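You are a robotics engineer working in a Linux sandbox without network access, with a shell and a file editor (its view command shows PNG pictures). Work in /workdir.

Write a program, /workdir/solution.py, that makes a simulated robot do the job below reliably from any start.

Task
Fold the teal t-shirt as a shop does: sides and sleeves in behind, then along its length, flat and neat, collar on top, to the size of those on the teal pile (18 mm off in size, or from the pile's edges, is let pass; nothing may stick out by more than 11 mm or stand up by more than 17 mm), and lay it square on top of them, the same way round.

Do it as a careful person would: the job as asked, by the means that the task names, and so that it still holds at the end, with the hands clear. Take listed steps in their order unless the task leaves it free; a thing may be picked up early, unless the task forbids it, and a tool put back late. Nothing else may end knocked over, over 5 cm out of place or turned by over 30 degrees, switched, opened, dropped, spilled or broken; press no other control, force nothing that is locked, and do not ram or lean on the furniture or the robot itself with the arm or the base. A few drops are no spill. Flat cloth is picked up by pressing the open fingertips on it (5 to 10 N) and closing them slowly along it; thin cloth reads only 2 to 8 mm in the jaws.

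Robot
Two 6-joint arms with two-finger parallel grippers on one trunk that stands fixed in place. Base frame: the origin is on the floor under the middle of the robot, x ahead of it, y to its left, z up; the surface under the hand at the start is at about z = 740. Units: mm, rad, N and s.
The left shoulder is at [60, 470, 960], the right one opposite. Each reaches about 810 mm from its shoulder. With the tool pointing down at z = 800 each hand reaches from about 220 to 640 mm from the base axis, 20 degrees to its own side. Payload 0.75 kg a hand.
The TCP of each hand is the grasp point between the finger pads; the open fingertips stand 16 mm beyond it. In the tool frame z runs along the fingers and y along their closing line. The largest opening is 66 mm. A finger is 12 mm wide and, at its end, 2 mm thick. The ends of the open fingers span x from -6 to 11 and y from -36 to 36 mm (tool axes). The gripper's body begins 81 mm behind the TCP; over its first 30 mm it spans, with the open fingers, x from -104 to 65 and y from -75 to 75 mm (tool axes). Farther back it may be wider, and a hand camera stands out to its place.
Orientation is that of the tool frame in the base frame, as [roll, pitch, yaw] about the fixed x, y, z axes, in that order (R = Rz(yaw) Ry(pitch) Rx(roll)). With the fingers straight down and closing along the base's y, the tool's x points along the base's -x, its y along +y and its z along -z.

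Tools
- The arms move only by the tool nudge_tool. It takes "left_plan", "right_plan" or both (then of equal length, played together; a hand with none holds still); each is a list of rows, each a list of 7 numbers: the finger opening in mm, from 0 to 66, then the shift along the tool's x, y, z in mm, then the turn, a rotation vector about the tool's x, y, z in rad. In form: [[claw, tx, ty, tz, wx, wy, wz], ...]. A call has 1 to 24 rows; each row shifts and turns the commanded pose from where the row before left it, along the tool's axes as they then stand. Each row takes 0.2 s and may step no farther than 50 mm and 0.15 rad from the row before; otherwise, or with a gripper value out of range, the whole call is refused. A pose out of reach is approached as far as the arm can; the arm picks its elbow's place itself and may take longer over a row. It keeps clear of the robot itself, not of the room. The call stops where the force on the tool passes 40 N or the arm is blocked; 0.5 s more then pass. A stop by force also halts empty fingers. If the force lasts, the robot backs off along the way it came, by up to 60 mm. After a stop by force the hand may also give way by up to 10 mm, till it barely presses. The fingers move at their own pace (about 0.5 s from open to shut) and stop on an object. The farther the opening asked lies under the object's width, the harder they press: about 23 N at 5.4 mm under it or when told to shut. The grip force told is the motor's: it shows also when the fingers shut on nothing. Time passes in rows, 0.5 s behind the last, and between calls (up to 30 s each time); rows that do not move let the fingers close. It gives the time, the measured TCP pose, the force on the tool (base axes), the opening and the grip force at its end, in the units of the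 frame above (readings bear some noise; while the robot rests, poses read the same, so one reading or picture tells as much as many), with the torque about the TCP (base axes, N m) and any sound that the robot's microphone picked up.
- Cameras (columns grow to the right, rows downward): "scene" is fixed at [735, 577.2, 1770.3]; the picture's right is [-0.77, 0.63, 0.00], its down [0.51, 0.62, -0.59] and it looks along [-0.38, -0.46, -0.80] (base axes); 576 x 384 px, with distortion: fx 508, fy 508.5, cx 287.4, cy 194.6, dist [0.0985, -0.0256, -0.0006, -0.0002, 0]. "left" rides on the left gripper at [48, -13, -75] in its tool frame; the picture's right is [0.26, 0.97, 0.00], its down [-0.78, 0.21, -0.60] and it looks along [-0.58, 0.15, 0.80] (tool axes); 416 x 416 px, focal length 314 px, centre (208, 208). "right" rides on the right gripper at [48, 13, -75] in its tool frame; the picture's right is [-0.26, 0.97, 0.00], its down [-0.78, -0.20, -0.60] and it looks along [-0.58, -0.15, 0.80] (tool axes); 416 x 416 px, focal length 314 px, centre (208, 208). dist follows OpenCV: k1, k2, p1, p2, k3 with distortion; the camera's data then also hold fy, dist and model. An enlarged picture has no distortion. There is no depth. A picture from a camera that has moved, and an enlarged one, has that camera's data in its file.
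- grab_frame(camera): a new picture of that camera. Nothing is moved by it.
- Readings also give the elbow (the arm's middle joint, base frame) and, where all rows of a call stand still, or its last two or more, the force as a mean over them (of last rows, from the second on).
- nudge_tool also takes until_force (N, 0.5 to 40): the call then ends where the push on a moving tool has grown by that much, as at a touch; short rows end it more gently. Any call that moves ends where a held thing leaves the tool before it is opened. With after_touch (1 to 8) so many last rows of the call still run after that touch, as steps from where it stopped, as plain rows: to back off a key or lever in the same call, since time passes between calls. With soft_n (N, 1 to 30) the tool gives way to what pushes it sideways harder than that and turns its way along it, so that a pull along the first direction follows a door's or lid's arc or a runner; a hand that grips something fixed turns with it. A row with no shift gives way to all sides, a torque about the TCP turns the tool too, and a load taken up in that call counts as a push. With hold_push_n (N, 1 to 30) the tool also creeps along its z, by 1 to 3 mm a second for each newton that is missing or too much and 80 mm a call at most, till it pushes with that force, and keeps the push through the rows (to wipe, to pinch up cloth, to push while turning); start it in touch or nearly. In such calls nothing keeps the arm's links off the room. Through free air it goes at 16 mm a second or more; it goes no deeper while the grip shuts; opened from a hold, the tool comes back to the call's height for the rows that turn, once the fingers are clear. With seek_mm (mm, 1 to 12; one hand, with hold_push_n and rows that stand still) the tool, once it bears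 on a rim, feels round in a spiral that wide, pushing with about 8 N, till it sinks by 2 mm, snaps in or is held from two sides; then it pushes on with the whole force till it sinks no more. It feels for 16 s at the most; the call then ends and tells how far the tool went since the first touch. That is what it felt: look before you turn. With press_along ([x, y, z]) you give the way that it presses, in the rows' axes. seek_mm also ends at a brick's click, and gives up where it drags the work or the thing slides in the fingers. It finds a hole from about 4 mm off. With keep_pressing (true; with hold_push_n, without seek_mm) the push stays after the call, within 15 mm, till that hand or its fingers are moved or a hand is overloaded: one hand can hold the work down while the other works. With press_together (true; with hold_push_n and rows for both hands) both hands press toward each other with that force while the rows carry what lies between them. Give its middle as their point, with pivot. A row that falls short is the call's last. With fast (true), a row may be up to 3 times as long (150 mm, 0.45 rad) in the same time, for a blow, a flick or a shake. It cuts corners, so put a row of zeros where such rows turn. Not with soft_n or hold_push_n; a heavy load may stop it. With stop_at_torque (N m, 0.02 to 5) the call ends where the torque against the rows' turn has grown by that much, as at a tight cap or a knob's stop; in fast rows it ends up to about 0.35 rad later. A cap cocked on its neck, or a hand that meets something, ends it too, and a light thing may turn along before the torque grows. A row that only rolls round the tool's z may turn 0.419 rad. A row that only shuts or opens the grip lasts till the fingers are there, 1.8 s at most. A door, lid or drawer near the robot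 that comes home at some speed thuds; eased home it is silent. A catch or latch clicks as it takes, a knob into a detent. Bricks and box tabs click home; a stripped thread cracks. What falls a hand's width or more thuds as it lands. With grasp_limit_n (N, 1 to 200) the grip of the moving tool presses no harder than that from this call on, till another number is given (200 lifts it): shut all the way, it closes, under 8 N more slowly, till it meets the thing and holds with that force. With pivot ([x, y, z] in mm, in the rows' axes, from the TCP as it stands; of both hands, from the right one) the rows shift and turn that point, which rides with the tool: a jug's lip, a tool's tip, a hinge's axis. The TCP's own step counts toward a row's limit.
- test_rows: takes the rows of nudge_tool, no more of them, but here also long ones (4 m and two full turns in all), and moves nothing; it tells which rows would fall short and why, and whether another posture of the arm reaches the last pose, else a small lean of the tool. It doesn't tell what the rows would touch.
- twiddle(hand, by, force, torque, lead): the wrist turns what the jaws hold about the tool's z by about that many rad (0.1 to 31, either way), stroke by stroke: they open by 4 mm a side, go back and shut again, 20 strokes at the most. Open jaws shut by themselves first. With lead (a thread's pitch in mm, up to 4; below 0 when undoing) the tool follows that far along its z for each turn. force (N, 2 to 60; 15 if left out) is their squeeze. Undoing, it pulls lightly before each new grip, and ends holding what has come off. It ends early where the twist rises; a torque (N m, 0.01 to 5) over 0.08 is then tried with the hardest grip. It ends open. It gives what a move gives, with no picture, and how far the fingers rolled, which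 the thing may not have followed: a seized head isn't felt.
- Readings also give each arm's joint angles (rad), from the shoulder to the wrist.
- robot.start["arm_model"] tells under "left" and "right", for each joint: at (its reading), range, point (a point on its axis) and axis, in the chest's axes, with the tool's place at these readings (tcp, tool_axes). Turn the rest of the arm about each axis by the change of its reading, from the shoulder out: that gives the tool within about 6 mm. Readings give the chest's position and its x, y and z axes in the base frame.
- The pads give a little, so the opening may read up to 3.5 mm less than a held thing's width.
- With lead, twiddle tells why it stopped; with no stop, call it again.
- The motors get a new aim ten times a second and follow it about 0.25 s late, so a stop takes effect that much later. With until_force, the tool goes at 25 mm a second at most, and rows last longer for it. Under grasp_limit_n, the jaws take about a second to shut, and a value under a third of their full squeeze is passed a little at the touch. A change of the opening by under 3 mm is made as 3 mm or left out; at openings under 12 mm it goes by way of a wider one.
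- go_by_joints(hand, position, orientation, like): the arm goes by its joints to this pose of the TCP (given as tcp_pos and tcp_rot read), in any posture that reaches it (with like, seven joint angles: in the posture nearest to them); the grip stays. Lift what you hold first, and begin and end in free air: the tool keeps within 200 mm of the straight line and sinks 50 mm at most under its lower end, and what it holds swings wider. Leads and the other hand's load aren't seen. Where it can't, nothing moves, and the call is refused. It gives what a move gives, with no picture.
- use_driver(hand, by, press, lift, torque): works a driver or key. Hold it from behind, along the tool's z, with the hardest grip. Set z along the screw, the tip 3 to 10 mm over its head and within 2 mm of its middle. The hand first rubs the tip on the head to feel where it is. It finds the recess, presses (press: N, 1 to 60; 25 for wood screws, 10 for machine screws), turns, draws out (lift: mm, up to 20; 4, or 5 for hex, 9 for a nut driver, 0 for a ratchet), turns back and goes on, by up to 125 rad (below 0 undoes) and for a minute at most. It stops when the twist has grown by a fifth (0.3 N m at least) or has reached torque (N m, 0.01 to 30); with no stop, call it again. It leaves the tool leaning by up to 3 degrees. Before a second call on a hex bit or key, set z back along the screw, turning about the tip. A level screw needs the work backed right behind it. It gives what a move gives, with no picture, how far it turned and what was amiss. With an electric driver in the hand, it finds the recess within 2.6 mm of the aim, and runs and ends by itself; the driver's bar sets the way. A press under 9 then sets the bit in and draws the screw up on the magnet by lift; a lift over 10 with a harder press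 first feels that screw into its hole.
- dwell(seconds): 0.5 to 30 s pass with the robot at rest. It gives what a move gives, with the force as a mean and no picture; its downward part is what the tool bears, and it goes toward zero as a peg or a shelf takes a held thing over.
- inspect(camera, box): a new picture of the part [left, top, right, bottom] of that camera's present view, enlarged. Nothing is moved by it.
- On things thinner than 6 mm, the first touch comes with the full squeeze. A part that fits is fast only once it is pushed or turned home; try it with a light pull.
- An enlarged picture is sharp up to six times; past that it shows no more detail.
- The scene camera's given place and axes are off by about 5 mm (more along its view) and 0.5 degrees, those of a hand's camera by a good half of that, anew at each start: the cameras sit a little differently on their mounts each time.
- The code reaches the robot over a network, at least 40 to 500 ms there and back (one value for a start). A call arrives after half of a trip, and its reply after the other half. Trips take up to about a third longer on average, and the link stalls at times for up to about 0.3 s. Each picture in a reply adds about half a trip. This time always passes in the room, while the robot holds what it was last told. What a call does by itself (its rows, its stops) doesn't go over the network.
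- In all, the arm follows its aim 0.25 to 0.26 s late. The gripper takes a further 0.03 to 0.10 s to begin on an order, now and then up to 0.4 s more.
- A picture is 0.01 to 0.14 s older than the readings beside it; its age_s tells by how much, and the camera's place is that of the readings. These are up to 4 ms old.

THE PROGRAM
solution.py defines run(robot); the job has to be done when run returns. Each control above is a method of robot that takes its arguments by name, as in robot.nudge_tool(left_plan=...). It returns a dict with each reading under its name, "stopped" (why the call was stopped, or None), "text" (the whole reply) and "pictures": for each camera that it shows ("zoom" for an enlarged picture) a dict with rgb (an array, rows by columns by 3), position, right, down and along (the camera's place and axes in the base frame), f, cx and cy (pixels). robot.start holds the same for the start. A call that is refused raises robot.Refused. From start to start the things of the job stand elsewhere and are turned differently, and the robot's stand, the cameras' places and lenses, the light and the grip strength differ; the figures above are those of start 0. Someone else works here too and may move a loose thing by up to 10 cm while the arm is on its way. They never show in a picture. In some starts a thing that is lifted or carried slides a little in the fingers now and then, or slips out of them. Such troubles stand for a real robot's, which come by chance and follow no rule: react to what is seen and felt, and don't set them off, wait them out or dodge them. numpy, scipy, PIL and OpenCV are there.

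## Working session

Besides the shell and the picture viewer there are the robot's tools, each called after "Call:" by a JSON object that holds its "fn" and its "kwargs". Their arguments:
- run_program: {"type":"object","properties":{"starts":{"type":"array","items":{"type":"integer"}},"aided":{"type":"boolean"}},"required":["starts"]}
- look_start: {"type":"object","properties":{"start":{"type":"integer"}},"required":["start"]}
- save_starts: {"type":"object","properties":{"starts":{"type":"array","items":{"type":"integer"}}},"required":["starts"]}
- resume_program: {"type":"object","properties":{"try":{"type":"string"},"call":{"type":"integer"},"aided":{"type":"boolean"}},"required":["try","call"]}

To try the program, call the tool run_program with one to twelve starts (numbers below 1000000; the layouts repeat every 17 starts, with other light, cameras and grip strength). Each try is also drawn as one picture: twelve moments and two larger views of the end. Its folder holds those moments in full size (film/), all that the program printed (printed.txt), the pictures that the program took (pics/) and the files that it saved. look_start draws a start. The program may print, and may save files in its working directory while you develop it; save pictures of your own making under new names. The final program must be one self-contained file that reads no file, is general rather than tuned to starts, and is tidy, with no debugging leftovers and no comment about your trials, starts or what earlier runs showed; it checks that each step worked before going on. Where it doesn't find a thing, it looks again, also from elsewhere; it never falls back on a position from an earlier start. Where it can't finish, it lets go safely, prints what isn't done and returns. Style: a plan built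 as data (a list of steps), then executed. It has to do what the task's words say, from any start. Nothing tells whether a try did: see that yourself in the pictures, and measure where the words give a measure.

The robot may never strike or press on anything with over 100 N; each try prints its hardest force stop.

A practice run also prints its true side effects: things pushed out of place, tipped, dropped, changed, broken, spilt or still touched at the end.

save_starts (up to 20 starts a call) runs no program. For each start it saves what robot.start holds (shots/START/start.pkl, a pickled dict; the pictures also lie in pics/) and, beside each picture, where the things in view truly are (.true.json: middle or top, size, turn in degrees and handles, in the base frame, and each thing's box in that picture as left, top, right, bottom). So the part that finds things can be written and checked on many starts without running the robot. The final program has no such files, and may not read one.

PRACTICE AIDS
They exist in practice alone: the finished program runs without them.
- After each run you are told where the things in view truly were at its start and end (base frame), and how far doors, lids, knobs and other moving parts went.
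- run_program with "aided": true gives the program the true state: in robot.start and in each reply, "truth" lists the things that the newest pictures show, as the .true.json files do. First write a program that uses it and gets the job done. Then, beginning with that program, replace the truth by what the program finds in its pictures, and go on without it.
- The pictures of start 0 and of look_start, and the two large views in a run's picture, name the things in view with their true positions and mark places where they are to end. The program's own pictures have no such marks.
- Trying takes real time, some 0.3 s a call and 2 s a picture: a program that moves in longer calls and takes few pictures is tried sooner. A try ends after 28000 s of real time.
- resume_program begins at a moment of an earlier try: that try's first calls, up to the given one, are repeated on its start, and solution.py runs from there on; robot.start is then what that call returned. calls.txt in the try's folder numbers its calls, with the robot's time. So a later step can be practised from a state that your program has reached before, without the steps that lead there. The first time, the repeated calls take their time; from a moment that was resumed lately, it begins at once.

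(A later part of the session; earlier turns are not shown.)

```bash
cd /workdir; ls; ls d3 sim; cat m3.sh; sed -n 55,90p sim/twin.py
```

```text
__pycache__
b.sh
d2
d3
dev
g.py
gaps.py
ld.py
m3.sh
mk.sh
mock.py
mont.py
pics
r.py
runs
shots
sim
solution.py
start0
d3:
a.py
b.py
c.py
d.py
dev.py
e.py
v.py

sim:
cl.py
lib.py
t1.py
t2.py
t3.py
t4.py
t5.py
t6.py
t7.py
t8.py
twin.py
w1.py
w2.py
#!/bin/bash
cd /workdir; ./mk.sh d3/a.py d3/b.py d3/dev.py d3/v.py d3/c.py d3/d.py d3/e.py
            for h in plans:
                p,R=s.tip(h); e=s.rng.normal(0,s.noise,2)
                try: c.grab(h,p[:2]+e,R,w0[h],1 if w0[h]<46 else 2); c.grips[h]['p']=np.array([*p[:2],c.grips[h]['p'][2]])
                except Exception as e: s.say(('EMPTY',h),p)
            c.go(.3)
        elif c.grips or s.had: c.go(.4)
        s.had=bool(c.grips); s.t+=.7; return s.reading()
    had=False; noise=0.
    def render(s,eye,C,f,size):
        im=np.full((size[1],size[0],3),(150,105,70),'u1'); x=s.c.x+Z; T=s.c.T
        def px(X): d=(X-eye)@C; return np.round((d[:,:2]/np.maximum(d[:,2:],5)*f+np.array(size)/2-.5)*16).astype('i4')
        B=s.pile[:2]+P.spin(np.array([[1,1],[1,-1],[-1,-1],[-1,1]])*[119.,105],s.pile[2]); V=np.array([[*b,z] for z in (750,776) for b in B])
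        if (((V-eye)@C)[:,2]>50).all(): cv2.fillConvexPoly(im,cv2.convexHull(px(V)),(70,135,110),cv2.LINE_AA,4)
        N=np.cross(x[T[:,1]]-x[T[:,0]],x[T[:,2]]-x[T[:,0]]); N/=np.linalg.norm(N,axis=1)[:,None]; U=px(x); M=x[T].mean(1); near=((M-eye)*N).sum(1)
        for k in np.argsort(M[:,2]): cv2.fillConvexPoly(im,U[T[k]],tuple(float(v) for v in (np.array([80,150,120.]) if near[k]<0 else np.array([85,140,118.]))*(.5+.55*abs(N[k]@[.3,.3,.9]))),cv2.LINE_8,4)
            if np.linalg.norm(s.c.P[T[k]].mean(0)-[310,0])<42 and near[k]<0: cv2.fillConvexPoly(im,U[T[k]],(240,230,170),cv2.LINE_8,4)
        return im
    def truth(s): return [dict(name='teal t-shirt',centre=[0,0,0],own_corners=[list(s.c.pt(p)+Z) for p in ((0,175),(0,-175),(358,-272),(358,272))],neck=list(s.c.pt((465,0))+Z),top_z=round(s.c.x[:,2].max()+740))]
    def inspect(s,camera,box):
        s.c.snap('',35,215,size=300,scale=.55); return {'pictures':{'zoom':{'rgb':s.c.frames[-1][...,::-1]}},'truth':s.truth()}
    def grab_frame(s,camera):
        if camera=='scene': return {'truth':s.truth(),'pictures':{'scene':{'rgb':np.zeros((384,576,3),'u1')}}}
        p,R=s.real(camera); c,A=P.CAMERA[camera]; u,_,v=np.linalg.svd(A); C=R@u@v; s.t+=.3
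        return {'pictures':{camera:dict(rgb=s.render(p+R@c,C,314.5,(416,416)),position=p+R@c,right=C[:,0],down=C[:,1],along=C[:,2],f=314.5,cx=208,cy=208)}}
HOME={2:(415,-638,-.42),0:(518,-534,-.14),1:(455,-520,.55),3:(415,-638,-.42),4:(391,-682,.52),5:(423,-674,-.23),6:(375,-698,.3),7:(401,-412,-.25),9:(509,-528,-.1),11:(449,-387,-.42),13:(455,-571,-.35),15:(532,-600,.5),16:(495,-508,.54)}
```

```bash
cd /workdir/d3; cat a.py b.py
```

```text
"""Folds the teal t-shirt as a shop does and lays it on the teal pile.

The hands spread the shirt face up, tuck each side in behind, and fold the strip along its length as they lay it
on the pile. The pile lies beyond the left hand's reach, so the right hand slides it near and back again.
"""
import numpy as np
import cv2
from scipy import ndimage, optimize
from scipy.spatial.transform import Rotation


class Trouble(Exception):
    """A step did not have its effect."""


def expect(condition, otherwise):
    if not condition:
        raise Trouble(otherwise)


# ---------------------------------------------------------------- the arms' geometry

HANDS = ('left', 'right')
SIDE = {'left': 1, 'right': -1}
OTHER = {'left': 'right', 'right': 'left'}
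UP = np.array([0., 0., 1.])
TABLE, TRUNK_FRONT, TRUNK_TOP = 740., 172., 830.
SHOULDER = {'left': np.array([60., 470., 960.]), 'right': np.array([60., -470., 960.])}
UPPER_ARM, FOREARM, WRIST, BEND = 305.85, 300., 199.7, 0.196
LIMITS = np.array([[-2.95, 2.95], [-1.7, 1.2], [0.55, 3.], [-2.3, 2.3], [0.15, 2.1], [-2.9, 2.9]])
FINGERTIP, OPEN = 16., 66.
GRIPPER_BODY = np.array([[x, s * y, z] for x, y, z in ((-104, 35, -81), (70, 35, -70), (20, 70, -81), (-20, 70, -81))
                         for s in (1, -1)], float)
CAMERA = {'left': (np.array([48., -13., -75.]), np.array([[.26, .97, 0.], [-.78, .21, -.6], [-.58, .15, .8]]).T),
          'right': (np.array([48., 13., -75.]), np.array([[-.26, .97, 0.], [-.78, -.2, -.6], [-.58, -.15, .8]]).T)}


def unit(v):
    v = np.asarray(v, float)
    return v / max(np.linalg.norm(v), 1e-9)


def way(angle):
    return np.array([np.cos(angle), np.sin(angle)])


def angle_of(v):
    return float(np.arctan2(v[1], v[0]))


def across(v):
    return np.array([-v[1], v[0]])


def wrap(angle):
    return (angle + np.pi) % (2 * np.pi) - np.pi


def spin(v, angle):
    c, s = np.cos(angle), np.sin(angle)
    return np.stack([v[..., 0] * c - v[..., 1] * s, v[..., 0] * s + v[..., 1] * c], -1)


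def turn(vector):
    return Rotation.from_rotvec(vector).as_matrix()


def at(xy, height):
    return np.array([xy[0], xy[1], TABLE + height])


def azimuth(hand, p):
    return angle_of(np.asarray(p[:2]) - SHOULDER[hand][:2])


def pose(p, lean=(0., 0.), yaw=0.):
    """A tool pose as six numbers: its place, the way its fingers lean from straight down, and its yaw."""
    return np.array([*p, *lean, yaw], float)


def shift(xy=(0., 0.), rise=0.):
    return pose([*xy, rise])


def axes(q):
    return turn([q[4], -q[3], 0.]) @ turn([0., 0., q[5]]) @ np.diag([-1., 1., -1.])


def fingertips(q):
    return q[:3] + FINGERTIP * axes(q)[:, 2]


def pose_of(hand, p, rot):
    z = rot[:, 2]
    lean = unit(z[:2]) * np.arccos(np.clip(-z[2], -1, 1))
    y = turn([lean[1], -lean[0], 0.]).T @ rot[:, 1]
    ahead = azimuth(hand, p - WRIST * z)
    return pose(p, lean, ahead + wrap(angle_of(y) - np.pi / 2 - ahead))


def joints(hand, q):
    """The arm's joint angles at a pose, or None beyond its reach."""
    rot = axes(q)
    w = q[:3] - rot[:, 2] * WRIST - SHOULDER[hand]
    d = np.linalg.norm(w)
    if not 60 < d < UPPER_ARM + FOREARM - 0.5:
        return None
    rise = np.arctan2(w[2], np.hypot(w[0], w[1]))
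    upper = rise + np.arccos((UPPER_ARM ** 2 + d * d - FOREARM ** 2) / (2 * UPPER_ARM * d))
    fore = rise - np.arccos((FOREARM ** 2 + d * d - UPPER_ARM ** 2) / (2 * FOREARM * d))
    m = (turn([0., 0., angle_of(w)]) @ turn([0., -fore, 0.])).T @ rot @ np.array([[0, 0, -1.], [0, 1, 0], [1, 0, 0]])
    wrist = np.arctan2(m[1, 0], -m[2, 0]), np.arccos(np.clip(m[0, 0], -1, 1)), np.arctan2(m[0, 1], m[0, 2])
    return np.array([angle_of(w), np.pi / 2 - upper - BEND, upper + BEND - fore, *wrist])


def tool_at(shoulder, j):
    """The TCP's place and axes at these joint angles; takes one posture or many."""
    base, upper, fore = j[..., 0], j[..., 1] + BEND, j[..., 1] + j[..., 2] - np.pi / 2
    out = UPPER_ARM * np.sin(upper) + FOREARM * np.cos(fore)
    wrist = np.stack([out * np.cos(base), out * np.sin(base), UPPER_ARM * np.cos(upper) - FOREARM * np.sin(fore)], -1)
    rot = (Rotation.from_euler('ZY', np.stack([base, fore], -1)) * Rotation.from_euler('XYX', j[..., 3:])).as_matrix()
    rot = rot @ np.array([[0, 0, 1.], [0, 1, 0], [-1, 0, 0]])
    return shoulder + wrist + WRIST * rot[..., 2], rot


def with_offsets(hand, q, offsets):
    """The pose that the tool has if the joints stand off by these angles."""
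    j = joints(hand, q)
    if j is None:
        return q
    moved = pose_of(hand, *tool_at(SHOULDER[hand], j + offsets))
    moved[5] = q[5] + wrap(moved[5] - q[5])
    return moved


def reaches(hand, q):
    """Whether the arm gets to a pose within its joints' ranges and with the gripper clear of the trunk."""
    j, body = joints(hand, q), q[:3] + GRIPPER_BODY @ axes(q).T
    room = np.hypot(np.maximum(body[:, 0] - TRUNK_FRONT, 0), np.maximum(body[:, 2] - TRUNK_TOP, 0)).min()
    return j is not None and (LIMITS[:, 0] < j).all() and (j < LIMITS[:, 1]).all() and room > 12


def leaning_out(hand, xy, posed):
    """The first pose that the arm reaches as the lean that is added to it grows outward."""
    outward = way(azimuth(hand, xy))
    for extra in np.arange(0., 2.2, 0.02):
        q = posed(extra * outward)
        j = joints(hand, q)
        if j is not None and j[1] < LIMITS[1, 1] and j[2] > LIMITS[2, 0] and j[4] < LIMITS[4, 1]:
            return q
    return posed(0. * outward)


def within_reach(hand, q):
    return leaning_out(hand, q, lambda extra: pose(q[:3], q[3:5] + extra, q[5]))


def tipped(xy, height, yaw, lean):
    """The pose with the fingertips at this place."""
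    q = pose(at(xy, height), lean, yaw)
    return q - pose(FINGERTIP * axes(q)[:, 2])


def fingers_at(hand, xy, height, yaw, lean=(0., 0.)):
    """The pose with the fingertips at this place, leaning outward as far as the arm needs."""
    return leaning_out(hand, xy, lambda extra: tipped(xy, height, yaw, lean + extra))


def aloft(hand, p, yaw=None):
    """An easy pose for the hand at a place in free air."""
    ahead = azimuth(hand, p)
    return pose(p, 0.4 * way(ahead), ahead if yaw is None else yaw)


def parked(hand):
    return aloft(hand, [360, SIDE[hand] * 330, 1060])


def looking(hand, eye, target, down=None):
    """The pose that puts a hand's camera at eye, looking at a place on the table, the picture's bottom toward down."""
    eye = np.asarray(eye, float)
    along = unit(at(target, 0) - eye)
    down = np.append(way(SIDE[hand] * np.pi / 2 if down is None else down), 0.)
    down = unit(down - along * (down @ along))
    u, _, v = np.linalg.svd(CAMERA[hand][1])
    rot = np.column_stack([np.cross(down, along), down, along]) @ (u @ v).T
    return pose_of(hand, eye - rot @ CAMERA[hand][0], rot)


def looking_down(hand, xy):
    """The pose with the camera straight over a place, which then shows between the fingers."""
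    ahead = azimuth(hand, xy)
    return looking(hand, [*xy, 1270.], xy + 135 * way(ahead), ahead + np.pi)


def pinch_pose(hand, xy, yaws, height=0., least_lean=0., most_turn=1.3):
    """Level fingertips at xy, as near to one of the yaws and as upright as reach allows; None if there is no such pose."""
    ahead = azimuth(hand, xy)
    for off in (o for o in (0, .1, -.1, .2, -.2, .3, -.3, .45, -.45, .6, -.6, .9, -.9, 1.2, -1.2) if abs(o) <= most_turn):
        for tilt in np.arange(least_lean, 0.9, 0.05):
            for yaw in (ahead + wrap(y + off - ahead) for y in yaws):
                for lean in (tilt, -tilt) if tilt < 0.56 and not least_lean else (tilt,):
                    q = tipped(xy, height, yaw, lean * way(yaw))
                    if reaches(hand, q + shift(rise=60)) and reaches(hand, q + shift(rise=-15)):
                        return q
    return None


# ---------------------------------------------------------------- seeing

CELL = 2.
CORNER = np.array([100., -900.])
MAP_SHAPE = (420, 760)
FINGER_OUTLINES = ([(0, 95), (126, 92), (126, 156), (0, 382)], [(308, 141), (416, 204), (416, 416), (328, 416), (285, 190)])
TABLE_TINT = np.array([0.35, -0.4])
EMBLEM_RADIUS = 42.


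def place_of(cells):
    return CORNER + CELL * np.asarray(cells, float)


MAP = place_of(np.moveaxis(np.indices(MAP_SHAPE), 0, -1)).astype(np.float32)


def disc(radius):
    size = 2 * int(round(radius / CELL)) + 1
    return cv2.getStructuringElement(cv2.MORPH_ELLIPSE, (size, size))


def grown(mask, radius):
    return cv2.dilate(mask.astype(np.uint8), disc(radius)) > 0


def shrunk(mask, radius):
    return cv2.erode(mask.astype(np.uint8), disc(radius), borderValue=0) > 0


def blurred(image, sigma, mask=None):
    if mask is None:
        return cv2.GaussianBlur(image.astype(np.float32), (0, 0), sigma)
    return blurred(image * mask, sigma) / (blurred(mask, sigma) + 1e-4)


class View:
    """A picture of a hand's camera, with its colours as red and blue against green, and its light."""

    def __init__(self, hand, picture, q):
        self.hand, self.joints, self.read_tcp = hand, joints(hand, q), q[:3]
        self.eye = np.array(picture['position'], float)
        self.rot = np.column_stack([picture[k] for k in ('right', 'down', 'along')]).astype(float)
        self.mount = axes(q).T @ (self.eye - q[:3]), axes(q).T @ self.rot
        self.focal, self.centre = float(picture['f']), np.array([picture['cx'], picture['cy']], float) - 0.5
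        self.rgb = np.asarray(picture['rgb'])  # DEV
        clear = np.ones(picture['rgb'].shape[:2], np.uint8)
        for outline in FINGER_OUTLINES:
            cv2.fillPoly(clear, [np.array(outline, np.int32)], 0)
        self.clear = clear if hand == 'left' else clear[:, ::-1].copy()
        logs = np.log(blurred(np.asarray(picture['rgb']), 0.7) + 4)
        self.colours = np.dstack([logs[..., 0] - logs[..., 1], logs[..., 2] - logs[..., 1], logs[..., 1]])
        brown = (self.clear > 0) & (np.abs(self.colours[..., :2] - TABLE_TINT).max(2) < 0.17) & (logs[..., 1] > 3.9)
        if brown.mean() > 0.08:
            self.colours[..., :2] -= (np.median(self.colours[brown, :2], axis=0) - TABLE_TINT).astype(np.float32)

    def pixels(self, xy, height=0.):
        d = (xy - self.eye[:2]).astype(np.float32) @ self.rot[:2].astype(np.float32)
        d += ((TABLE + height - self.eye[2]) * self.rot[2]).astype(np.float32)
        return np.where(d[..., 2:] > 1, d[..., :2] / np.maximum(d[..., 2:], 1) * self.focal + self.centre, -9).astype(np.float32)

    def rays(self, xy):
        pixels = self.pixels(xy)
        return np.column_stack([(pixels - self.centre) / self.focal, np.ones(len(pixels))])

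    def from_above(self, height=0.):
        """Red, blue and light as maps of the plane at that height, and where the maps are filled."""
        pixels = self.pixels(MAP, height)
        colours = cv2.remap(self.colours, pixels, None, cv2.INTER_LINEAR, borderMode=cv2.BORDER_REPLICATE)
        steep = np.linalg.norm(MAP - self.eye[:2].astype(np.float32), axis=2) < 1.5 * (self.eye[2] - TABLE - height)
        return (*cv2.split(colours), (cv2.remap(self.clear, pixels, None, cv2.INTER_NEAREST) > 0) & steep)


def is_table(red, blue):
    return (np.abs(red - TABLE_TINT[0]) < 0.13) & (np.abs(blue - TABLE_TINT[1]) < 0.2)


def is_card(red, blue, light):
    return (red < -0.05) & (blue > -0.06) & (light > 4.2)


def is_teal(red, blue):
    return (red < 0.05) & (blue < -0.1 - 0.4 * np.maximum(red + 0.15, 0)) & (blue > -0.6)


def marks_of(view):
    """Scratches on the table and creases in flat card as a map, and the cells where they stand out."""
    red, blue, light, seen = view.from_above()
    fine = light - 3.2 - cv2.medianBlur(np.clip(light * 100 - 320, 0, 255).astype(np.uint8), 11).astype(np.float32) / 100
    marks = np.zeros(MAP_SHAPE, np.float32)
    for flat, sign in ((is_table(red, blue), 1), (is_card(red, blue, light), -1)):
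        flat = shrunk(grown(flat & seen, 4), 12)
        if flat.sum() > 500:
            relief = (fine - blurred(fine, 5, flat)) * sign
            marks += np.clip(relief / (1.48 * np.median(np.abs(relief[flat]))) - 1, 0, 7) * flat
    strength = cv2.cornerMinEigenVal(marks, 5)
    cells = np.argwhere((strength == cv2.dilate(strength, disc(14))) & (strength > 0.15))
    return marks, cells[np.argsort(-strength[tuple(cells.T)])[:50]], seen


def matches(a, b, reach, half=12):
    """Pairs of places on the maps of two views that show the same marks."""
    span, found = half + int(reach / CELL), []
    wide_a, wide_b = np.pad(a[0], span), np.pad(b[0], span)
    for i, j in a[1][b[2][tuple(a[1].T)]]:
        patch = wide_a[i + span - half:i + span + half + 1, j + span - half:j + span + half + 1]
        window = wide_b[i:i + 2 * span + 1, j:j + 2 * span + 1]
        energy = cv2.boxFilter(window ** 2, -1, patch.shape, normalize=False)[half:-half, half:-half]
        score = cv2.matchTemplate(window, patch, cv2.TM_CCORR) / np.sqrt((energy + 20) * ((patch ** 2).sum() + 20))
        u, v = np.unravel_index(score.argmax(), score.shape)
        if score[u, v] > 0.5 and 0 < min(u, v) and max(u, v) < len(score) - 1:
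            peak = [(s[0] - s[2]) / (2 * (s[0] - 2 * s[1] + s[2]) - 1e-9) for s in (score[u - 1:u + 2, v], score[u, v - 1:v + 2])]
            found.append([i, j, i + u + peak[0] + half - span, j + v + peak[1] + half - span])
    found = np.array(found, np.float32).reshape(-1, 2, 2)
    if len(found) >= 5:
        fit, good = cv2.estimateAffine2D(found[:, 0].copy(), found[:, 1].copy(), ransacReprojThreshold=2.2)
        if fit is not None and good.sum() >= 5 and np.abs(fit[:, :2] - np.eye(2)).max() < 0.25:
            return place_of(found[good[:, 0] > 0])
    return found[:0]


class Calibration:
    """Each arm's joint offsets and camera mount, found from marks that several views have in common."""
    SPREAD = np.array([*np.radians([1., .6, .6, 3., 2., 2., .3, .3, .3]), 2., 2., 2.])

    def __init__(self):
        self.values = np.zeros((2, 12))

    def offsets(self, hand):
        return (self.values[HANDS.index(hand)] * self.SPREAD)[:6]

    def cameras(self, views, values):
        own = values[[HANDS.index(v.hand) for v in views]] * self.SPREAD
        tcp, rot = tool_at(np.array([SHOULDER[v.hand] for v in views]), np.array([v.joints for v in views]) + own[:, :6])
        eye = tcp + np.einsum('nij,nj->ni', rot, np.array([v.mount[0] for v in views]) + own[:, 9:])
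        return tcp, eye, rot @ turn(own[:, 6:9]) @ np.array([v.mount[1] for v in views])

    def correct(self, views):
        for view, _, eye, rot in zip(views, *self.cameras(views, self.values)):
            view.eye, view.rot = eye, rot

    def fit(self, views, reach):
        """Refines the values and returns, for each hand, how many marks agree with them."""
        marks, owners, rays = [marks_of(v) for v in views], [], []
        for a in range(len(views)):
            for b in range(a):
                found = matches(marks[a], marks[b], reach)
                owners += [(a, b)] * len(found)
                rays += list(zip(views[a].rays(found[:, 0]), views[b].rays(found[:, 1])))
        if not owners:
            return dict.fromkeys(HANDS, 0)
        owners, rays, read = np.array(owners), np.array(rays), np.array([v.read_tcp for v in views])

        def misfit(values, loose):
            tcp, eye, rot = self.cameras(views, values.reshape(2, 12))
            ray, eye = np.einsum('nkij,nkj->nki', rot[owners], rays), eye[owners]
            hit = eye[..., :2] + ray[..., :2] * (TABLE + 0.5 - eye[..., 2:]) / ray[..., 2:]
            gap = hit[:, 0] - hit[:, 1]
            gap = gap / np.sqrt(1 + np.linalg.norm(gap, axis=1, keepdims=True) / loose) / loose ** 0.5
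            return np.concatenate([gap.ravel(), values, (tcp - read).ravel() / 15])

        for loose in (6., 1.):
            result = optimize.least_squares(misfit, self.values.ravel(), args=(loose,), loss='soft_l1', max_nfev=12)
            self.values = result.x.reshape(2, 12)
        self.correct(views)
        agree = np.linalg.norm(result.fun[:2 * len(owners)].reshape(-1, 2), axis=1) < 1.3
        log('  calib', len(owners), agree.sum(), np.degrees(self.offsets('left')).round(1), np.degrees(self.offsets('right')).round(1))  # DEV
        return {h: int(np.isin(owners[agree], [k for k, v in enumerate(views) if v.hand == h]).any(1).sum()) for h in HANDS}


class Map:
    """What several views show of the plane at one height, each place taken from the steepest view."""

    def __init__(self, views, height=0.):
        self.red, blue, light, weights = (np.zeros(MAP_SHAPE, np.float32) for _ in range(4))
        for view in views:
            *layers, seen = view.from_above(height)
            off = np.linalg.norm(MAP - view.eye[:2].astype(np.float32), axis=2)
            weight = seen / (off + 0.35 * (view.eye[2] - TABLE))
            better = weight > weights
            for ours, new in zip((self.red, blue, light, weights), (*layers, weight)):
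                ours[better] = new[better]
        self.teal = grown(shrunk((weights > 0) & is_teal(self.red, blue) & (light < 5.45), 4), 4)
        self.cloth = ndimage.binary_fill_holes(shrunk(grown(self.teal, 6), 6))

    def pieces(self, without=False, least=4000.):
        """The separate pieces of teal cloth, the largest first."""
        count, labels, stats, _ = cv2.connectedComponentsWithStats((self.cloth & ~np.asarray(without)).astype(np.uint8))
        order = sorted(range(1, count), key=lambda k: -stats[k, 4])
        masks = [labels == k for k in order if stats[k, 4] * CELL ** 2 > least]
        return [Shape(mask, mask & ~self.teal) for mask in masks if np.median(self.red[mask]) < -0.12]


class Shape:
    """A piece of cloth as the map shows it."""

    def __init__(self, mask, ink):
        self.mask, self.ink, self.points = mask, ink, MAP[mask].astype(float)
        self.middle, self.area = self.points.mean(0), mask.sum() * CELL ** 2
        contours = cv2.findContours(mask.astype(np.uint8), cv2.RETR_EXTERNAL, cv2.CHAIN_APPROX_NONE)[0]
        self.outline = place_of(max(contours, key=len)[:, 0, ::-1])

    def tip(self, toward):
        """Where the cloth reaches farthest that way, and the way that it points there."""
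        reach = self.outline @ unit(toward)
        tip = self.outline[reach > reach.max() - 3].mean(0)
        tip = self.outline[np.linalg.norm(self.outline - tip, axis=1).argmin()]
        return tip, unit(tip - self.points[np.linalg.norm(self.points - tip, axis=1) < 45].mean(0))

    def span(self, origin, along, breadth=1e4):
        """From where to where the cloth lies on a line, or in a band round it."""
        offsets = self.points - origin
        lengths = (offsets @ along)[np.abs(offsets @ across(along)) < breadth]
        expect(len(lengths) > 20, 'the cloth does not lie where it was laid')
        return np.percentile(lengths, [0.2, 99.8])

    def edges(self, origin, along, stations):
        """How far the right and the left edge lie to the left of a line, at these lengths along it."""
        return np.array([self.span(origin + along * length, across(along), 4) for length in stations]).T

    def axis(self, origin, along, stations, weights=(0.5, 0.5)):
        """The line that runs with the edges: half way between them, or with other weights nearer to one."""
        for _ in range(3):
            slope, offset = np.polyfit(stations, np.array(weights) @ self.edges(origin, along, stations), 1)
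            origin, along = origin + across(along) * offset, way(angle_of(along) + np.arctan(slope))
        return origin, along

    def box(self, near_angle):
        """The least box round the cloth: its place and turn, and its size."""
        middle, size, degrees = cv2.minAreaRect(self.outline.astype(np.float32))
        quarters = np.round((near_angle - np.radians(degrees)) / (np.pi / 2))
        return np.array([*middle, np.radians(degrees) + quarters * np.pi / 2]), np.array(size[::-1] if quarters % 2 else size)

    def emblem(self):
        """The middle of the round print on the chest, or None if it does not show."""
        stamp = disc(EMBLEM_RADIUS).astype(np.float32)
        share = cv2.filter2D(self.ink.astype(np.float32), -1, stamp / stamp.sum())
        return MAP[share > share.max() - 0.04].mean(0).astype(float) if share.max() > 0.4 else None
```

```bash
cd /workdir/d3; cat c.py d.py
```

```text
# ---------------------------------------------------------------- moving

CLOSING = (1, 1, 1, 0.7, 0.35, 0)


def twist(a, b):
    return 20 * Rotation.from_matrix(axes(a).T @ axes(a + (b - a) / 20)).magnitude()


def apart(a, b):
    return np.linalg.norm((a - b)[:3]) + 200 * Rotation.from_matrix(axes(a).T @ axes(b)).magnitude()


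def rows_needed(legs, step, angle):
    return 1 + int(max(max(np.linalg.norm((b - a)[:3]) / step, twist(a, b) / angle) for a, b in legs.values()))


def path(*stations):
    """Turns a list of poses for both hands into a list for each hand."""
    return {h: [station[h] for station in stations] for h in stations[0]}


class Arms:
    """Moves the hands along true poses in the base frame, and looks through their cameras."""

    def __init__(self, robot):
        self.robot, self.reading, self.calibration = robot, robot.start, Calibration()
        self.command = {h: self.read(h) for h in HANDS}
        self.gap = dict.fromkeys(HANDS, OPEN)

    def read(self, hand):
        rot = Rotation.from_euler('xyz', self.reading[hand + '_tcp_rot']).as_matrix()
        return pose_of(hand, np.array(self.reading[hand + '_tcp_pos'], float), rot)

    def where(self, hand):
        return with_offsets(hand, self.read(hand), self.calibration.offsets(hand))

    def aim(self, hand, rise=0.):
        return with_offsets(hand, self.command[hand], self.calibration.offsets(hand)) + shift(rise=rise)

    def command_for(self, hand, q):
        return with_offsets(hand, within_reach(hand, q), -self.calibration.offsets(hand))

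    def holds(self, hand, least=0.5):
        return self.gap[hand] == 0 and least < self.reading[hand + '_finger_gap'] < 22

    def view(self, hand):
        view = View(hand, self.robot.grab_frame(camera=hand)['pictures'][hand], self.read(hand))
        self.calibration.correct([view])
        lag = (self.read(hand) - self.command[hand])[:3]
        self.command[hand][:3] += lag - np.clip(lag, -10, 10)
        keep_view(view)  # DEV
        return view

    def look(self, **poses):
        self.move(gaps=dict.fromkeys(poses, OPEN), **poses)
        return [self.view(h) for h in poses]

    def play(self, tracks, **options):
        """Plays equally long lists of (commanded pose, gap), one for each hand named."""
        count, done, short = len(next(iter(tracks.values()))), 0, 0
        while done < count:
            size, plans = min(24, count - done), {}
            for hand, track in tracks.items():
                before, rows = self.command[hand], []
                for q, gap in track[done:done + size]:
                    rot = axes(before)
                    rows.append([float(v) for v in (gap, *(rot.T @ (q - before)[:3]),
                                                    *Rotation.from_matrix(rot.T @ axes(q)).as_rotvec())])
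                    before = q
                plans[hand + '_plan'] = rows
            self.reading = self.robot.nudge_tool(**plans, **options)
            off = [max(apart(self.read(h), track[done + k][0]) for h, track in tracks.items()) for k in range(size)]
            last = size - 1 if off[-1] < 60 else int(np.argmin(off))
            for hand, track in tracks.items():
                self.command[hand], self.gap[hand] = track[done + last][0].copy(), track[done + last][1]
            note_move(self, tracks, off[-1])  # DEV
            short += off[-1] >= 60
            if self.reading['stopped'] or short > 2:
                self.command.update({h: self.read(h) for h in tracks})
                raise Trouble(self.reading['stopped'] or 'a hand fell short of its aim')
            done += last + 1

    def move(self, step=45., gaps=None, rest=0, **paths):
        """Takes the hands together through lists of poses; the fingers go to gaps as they set off."""
        gaps = {h: (gaps or {}).get(h, self.gap[h]) for h in paths}
        paths = {h: [self.aim(h)] + list(np.atleast_2d(p)) for h, p in paths.items()}
        tracks = {h: [(self.command[h], gaps[h])] for h in paths}
        for leg in range(len(next(iter(paths.values()))) - 1):
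            ends = {h: (p[leg], p[leg + 1]) for h, p in paths.items()}
            count = rows_needed(ends, step, 0.125)
            for k in range(1, count + 1):
                pairs = {h: (tracks[h][-1][0], self.command_for(h, a + (b - a) * k / count)) for h, (a, b) in ends.items()}
                parts = rows_needed(pairs, 49, 0.142)
                for hand, (a, b) in pairs.items():
                    tracks[hand] += [(a + (b - a) * i / parts, gaps[hand]) for i in range(1, parts + 1)]
        self.play({h: track[1:] + track[-1:] * rest for h, track in tracks.items()})

    def carry(self, step=45., rest=0, **paths):
        """A move in which the hands that are shut must keep their cloth."""
        self.move(step, rest=rest, **paths)
        expect(all(self.holds(h) for h in HANDS if self.gap[h] == 0), 'the cloth slipped out of a hand')

    def lags(self, **goals):
        """What the soft joints leave between the hands and their goals."""
        return {h: pose(np.clip((self.aim(h) - self.where(h))[:3], -30, 30)) for h in goals}

    def settle(self, **goals):
        self.move(**{h: goals[h] + lag for h, lag in self.lags(**goals).items()})

    def pinch(self, width, push, **poses):
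        """Presses the open fingertips on the cloth under the poses and closes them along it."""
        wanted = poses  # DEV
        poses = {h: q - shift(3.5 * way(azimuth(h, q)) + 5.5 * q[3:5]) for h, q in poses.items()}
        self.move(gaps=dict.fromkeys(poses, width), **{h: [q + shift(rise=75), q + shift(rise=18)] for h, q in poses.items()})
        goals = {h: self.command[h] + pose((q - self.where(h))[:3]) + shift(rise=3) for h, q in poses.items()}
        down = unit(sum(axes(goal).T @ -UP for goal in goals.values()))
        try:
            self.play({h: [(goal, width * share) for share in CLOSING] for h, goal in goals.items()},
                      hold_push_n=push, press_along=[float(v) for v in down])
            shut = all(self.reading[h + '_finger_gap'] < 22 for h in poses)
        except Trouble:
            shut = False
        if not shut:
            log('   RECLOSE')  # DEV
            self.play({h: [(self.command[h] - shift(rise=8), 0.)] * 3 for h in poses})
        for hand in poses:
            self.command[hand][2] = self.read(hand)[2] - 10
            log('   pinch miss', hand, (fingertips(self.where(hand)) - fingertips(wanted[hand])).round(1), 'gap', self.reading[hand + '_finger_gap'])  # DEV

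    def grasp(self, width, poses, deeper, push=7., least=1.5):
        """Pinches, and again a little deeper with each hand that has got too little."""
        for _ in range(3):
            self.pinch(width, push, **poses)
            poses = {h: q + shift(deeper[h]) for h, q in poses.items() if not self.holds(h, least)}
            if not poses:
                return
        expect(all(self.holds(h) for h in poses), 'the fingers did not get the cloth')

    def release(self, hands, gap, wipe=(0., 0.), rise=130.):
        """Opens the fingers while they wipe that way, then lifts them off the cloth."""
        try:
            self.play({h: [(self.command[h] + shift(wipe) * gone, gap * share)
                           for gone, share in ((.25, .35), (.6, .7), (.9, 1), (1, 1))] for h in hands})
        except Trouble as trouble:
            print('while letting go:', trouble)
        self.move(gaps=dict.fromkeys(hands, gap), **{h: [self.aim(h, 40), self.aim(h, rise)] for h in hands})


class Pair:
    """Both hands with cloth between them, placed as one; the heading is the way from the right hand to the left."""

    def __init__(self, arms):
        self.start = {h: arms.where(h) for h in HANDS}
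        left, right = (fingertips(self.start[h])[:2] for h in HANDS)
        self.middle, self.span = (left + right) / 2, np.linalg.norm(left - right)
        self.heading = np.pi / 2 + wrap(angle_of(left - right) - np.pi / 2)
        log('PAIR', self.middle.round(1), round(self.span, 1), round(self.heading, 3))  # DEV

    def __call__(self, middle, heading, height, forward=0., inward=(0., 0.), keep=0., slack=0.):
        """The fingers lean forward and inward by so much, and keep this share of the slant that they pinched with."""
        line, poses = way(heading), {}
        for (hand, side), toward in zip(SIDE.items(), inward):
            start = self.start[hand]
            square = np.pi * np.round((start[5] - self.heading) / np.pi)
            yaw = heading + square + keep * (start[5] - self.heading - square)
            lean = -forward * across(line) - side * toward * line + keep * spin(start[3:5], heading - self.heading)
            poses[hand] = fingers_at(hand, middle + side * line * (self.span - slack) / 2, height, yaw, lean)
        return poses


# ---------------------------------------------------------------- sliding the pile

PILE_HALF = np.array([120., 107.])
PILE_TOP, PILE_GYRATION = 41., 88.


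def footprint(place, margin):
    """The map's cells under the pile when it has this place (x, y, turn)."""
    return (np.abs(spin(MAP - place[:2], -place[2])) < PILE_HALF + margin).all(2)


def beyond(v):
    return np.maximum(v, 0)


def grid(*ranges):
    return np.stack(np.meshgrid(*ranges, indexing='ij'), -1).reshape(-1, len(ranges))


class Push:
    """The arcs that take the pile from places to others when the right fingertips push on one of its faces."""

    def __init__(self, start, end, left_limit):
        start, end = np.broadcast_arrays(np.atleast_2d(start), np.atleast_2d(end))
        change = end - start
        turned = change[:, 2]
        self.travel = np.hypot(change[:, 0], change[:, 1]) / np.sinc(turned / 2 / np.pi) + 1e-6
        heading = np.arctan2(change[:, 1], change[:, 0]) - turned / 2 - start[:, 2]
        face = np.round(heading / (np.pi / 2)).astype(int)
        skew, depth, breadth = heading - face * np.pi / 2, PILE_HALF[face % 2], PILE_HALF[1 - face % 2]
        ideal_spot = (-turned / self.travel * PILE_GYRATION ** 2 - depth * np.sin(skew)) / np.cos(skew)
        spot = np.clip(ideal_spot, 48 - breadth, breadth - 48)
        share = np.linspace(0, 1, 13)[:, None]
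        chord = self.travel * share * np.sinc(turned * share / 2 / np.pi)
        course = start[:, 2] + heading + turned * share / 2
        self.places = start + np.stack([chord * np.cos(course), chord * np.sin(course), turned * share], -1)
        self.facing = self.places[..., 2] + face * np.pi / 2
        self.tips = self.places[..., :2] + spin(np.stack([-depth - 6, spot], -1), self.facing)
        self.cost = (0.02 * self.travel + 30 * skew ** 2 + 150 * beyond(np.abs(skew) - 0.5) + 8 * (spot / 60) ** 2
                     + 0.8 * beyond(np.abs(ideal_spot - spot) - 12) + 2 * self.clash(left_limit))

    def clash(self, left_limit):
        """By how much the hand leaves its reach, or it or the pile meets the trunk or passes the limit on the left."""
        ahead = np.stack([np.cos(self.facing), np.sin(self.facing)], -1)
        wrist = np.linalg.norm(self.tips - 50 * ahead - SHOULDER['right'][:2], axis=-1)
        hand = (beyond(wrist - 600) + beyond(230 - wrist) + beyond(self.tips[..., 1] + 25 - left_limit)
                + beyond(TRUNK_FRONT + 70 + 90 * beyond(ahead[..., 0]) - self.tips[..., 0]))
        corners = self.places[:, :, None, :2] + spin(PILE_HALF * grid((1, -1), (1, -1)), self.places[..., 2:])
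        pile = (beyond(TRUNK_FRONT + 45 - corners[..., 0]) + beyond(corners[..., 1] - left_limit)).max(2)
        return hand.max(0) + beyond(pile - pile[0]).max(0)


def off_goal(places, goal, weights):
    change = np.atleast_2d(places) - goal
    return np.linalg.norm(np.column_stack([spin(change[:, :2], -goal[2]), change[:, 2]]) * weights, axis=1)


def next_push(place, goal, weights, left_limit):
    """The best push: to a place near the goal, or to one from which a second push gets there."""
    near = goal + grid(np.arange(-24, 25, 4), np.arange(-24, 25, 4), np.arange(-.2, .21, .025))
    via = grid(np.arange(320, 581, 12), np.arange(-760, -160, 20), np.arange(-.9, .91, .1))
    second = Push(via, goal, left_limit)
    costs = np.append(0.5 * Push(place, near, left_limit).cost + 1.5 * off_goal(near, goal, weights),
                      0.35 * Push(place, via, left_limit).cost + 0.5 * second.cost + 0.015 * second.travel + 12)
    return Push(place, np.vstack([near, via])[costs.argmin()], left_limit), costs.min()


def push_pile(arms, push):
    """Pushes low on the bottom shirt, stretch by stretch, with the height put right before each."""
    facing, tips = push.facing[:, 0], push.tips[:, 0]
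    ahead = azimuth('right', tips[6])
    yaw = facing - facing[6] + ahead + wrap(facing[6] - ahead)

    def pushing(k, back=0., height=V['pushh']):
        return fingers_at('right', tips[k] - back * way(facing[k]), height, yaw[k], V['pushlean'] * way(facing[k]))

    if max(abs(yaw[k] - azimuth('right', pushing(k, 28)[:3] - WRIST * axes(pushing(k, 28))[:, 2])) for k in (0, 6, 12)) > 2.8:
        yaw -= np.pi * np.sign(yaw[6] - ahead)
    arms.move(gaps={'right': OPEN}, right=[pushing(0, 40, 170), pushing(0, 28, 24)], left=[parked('left')] * 2)
    arms.settle(right=pushing(0, 28))
    stride = 1 if push.travel[0] > 240 else 2 if push.travel[0] > 120 else 4
    stations = list(range(0, 13, stride))
    try:
        for stretch in np.array_split(stations, 1 + int(push.travel[0] / 130)):
            lag = arms.lags(right=None)['right']
            arms.move(step=30, right=[pushing(k) + lag * [0.6, 0.6, 0.7, 0, 0, 0] for k in stretch])
        arms.settle(right=pushing(12))
    except Trouble as trouble:
        print('while sliding the pile:', trouble)
    back = -way(facing[-1])
    arms.move(right=[arms.aim('right', 4) + shift(25 * back), arms.aim('right', 140) + shift(35 * back)])
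```

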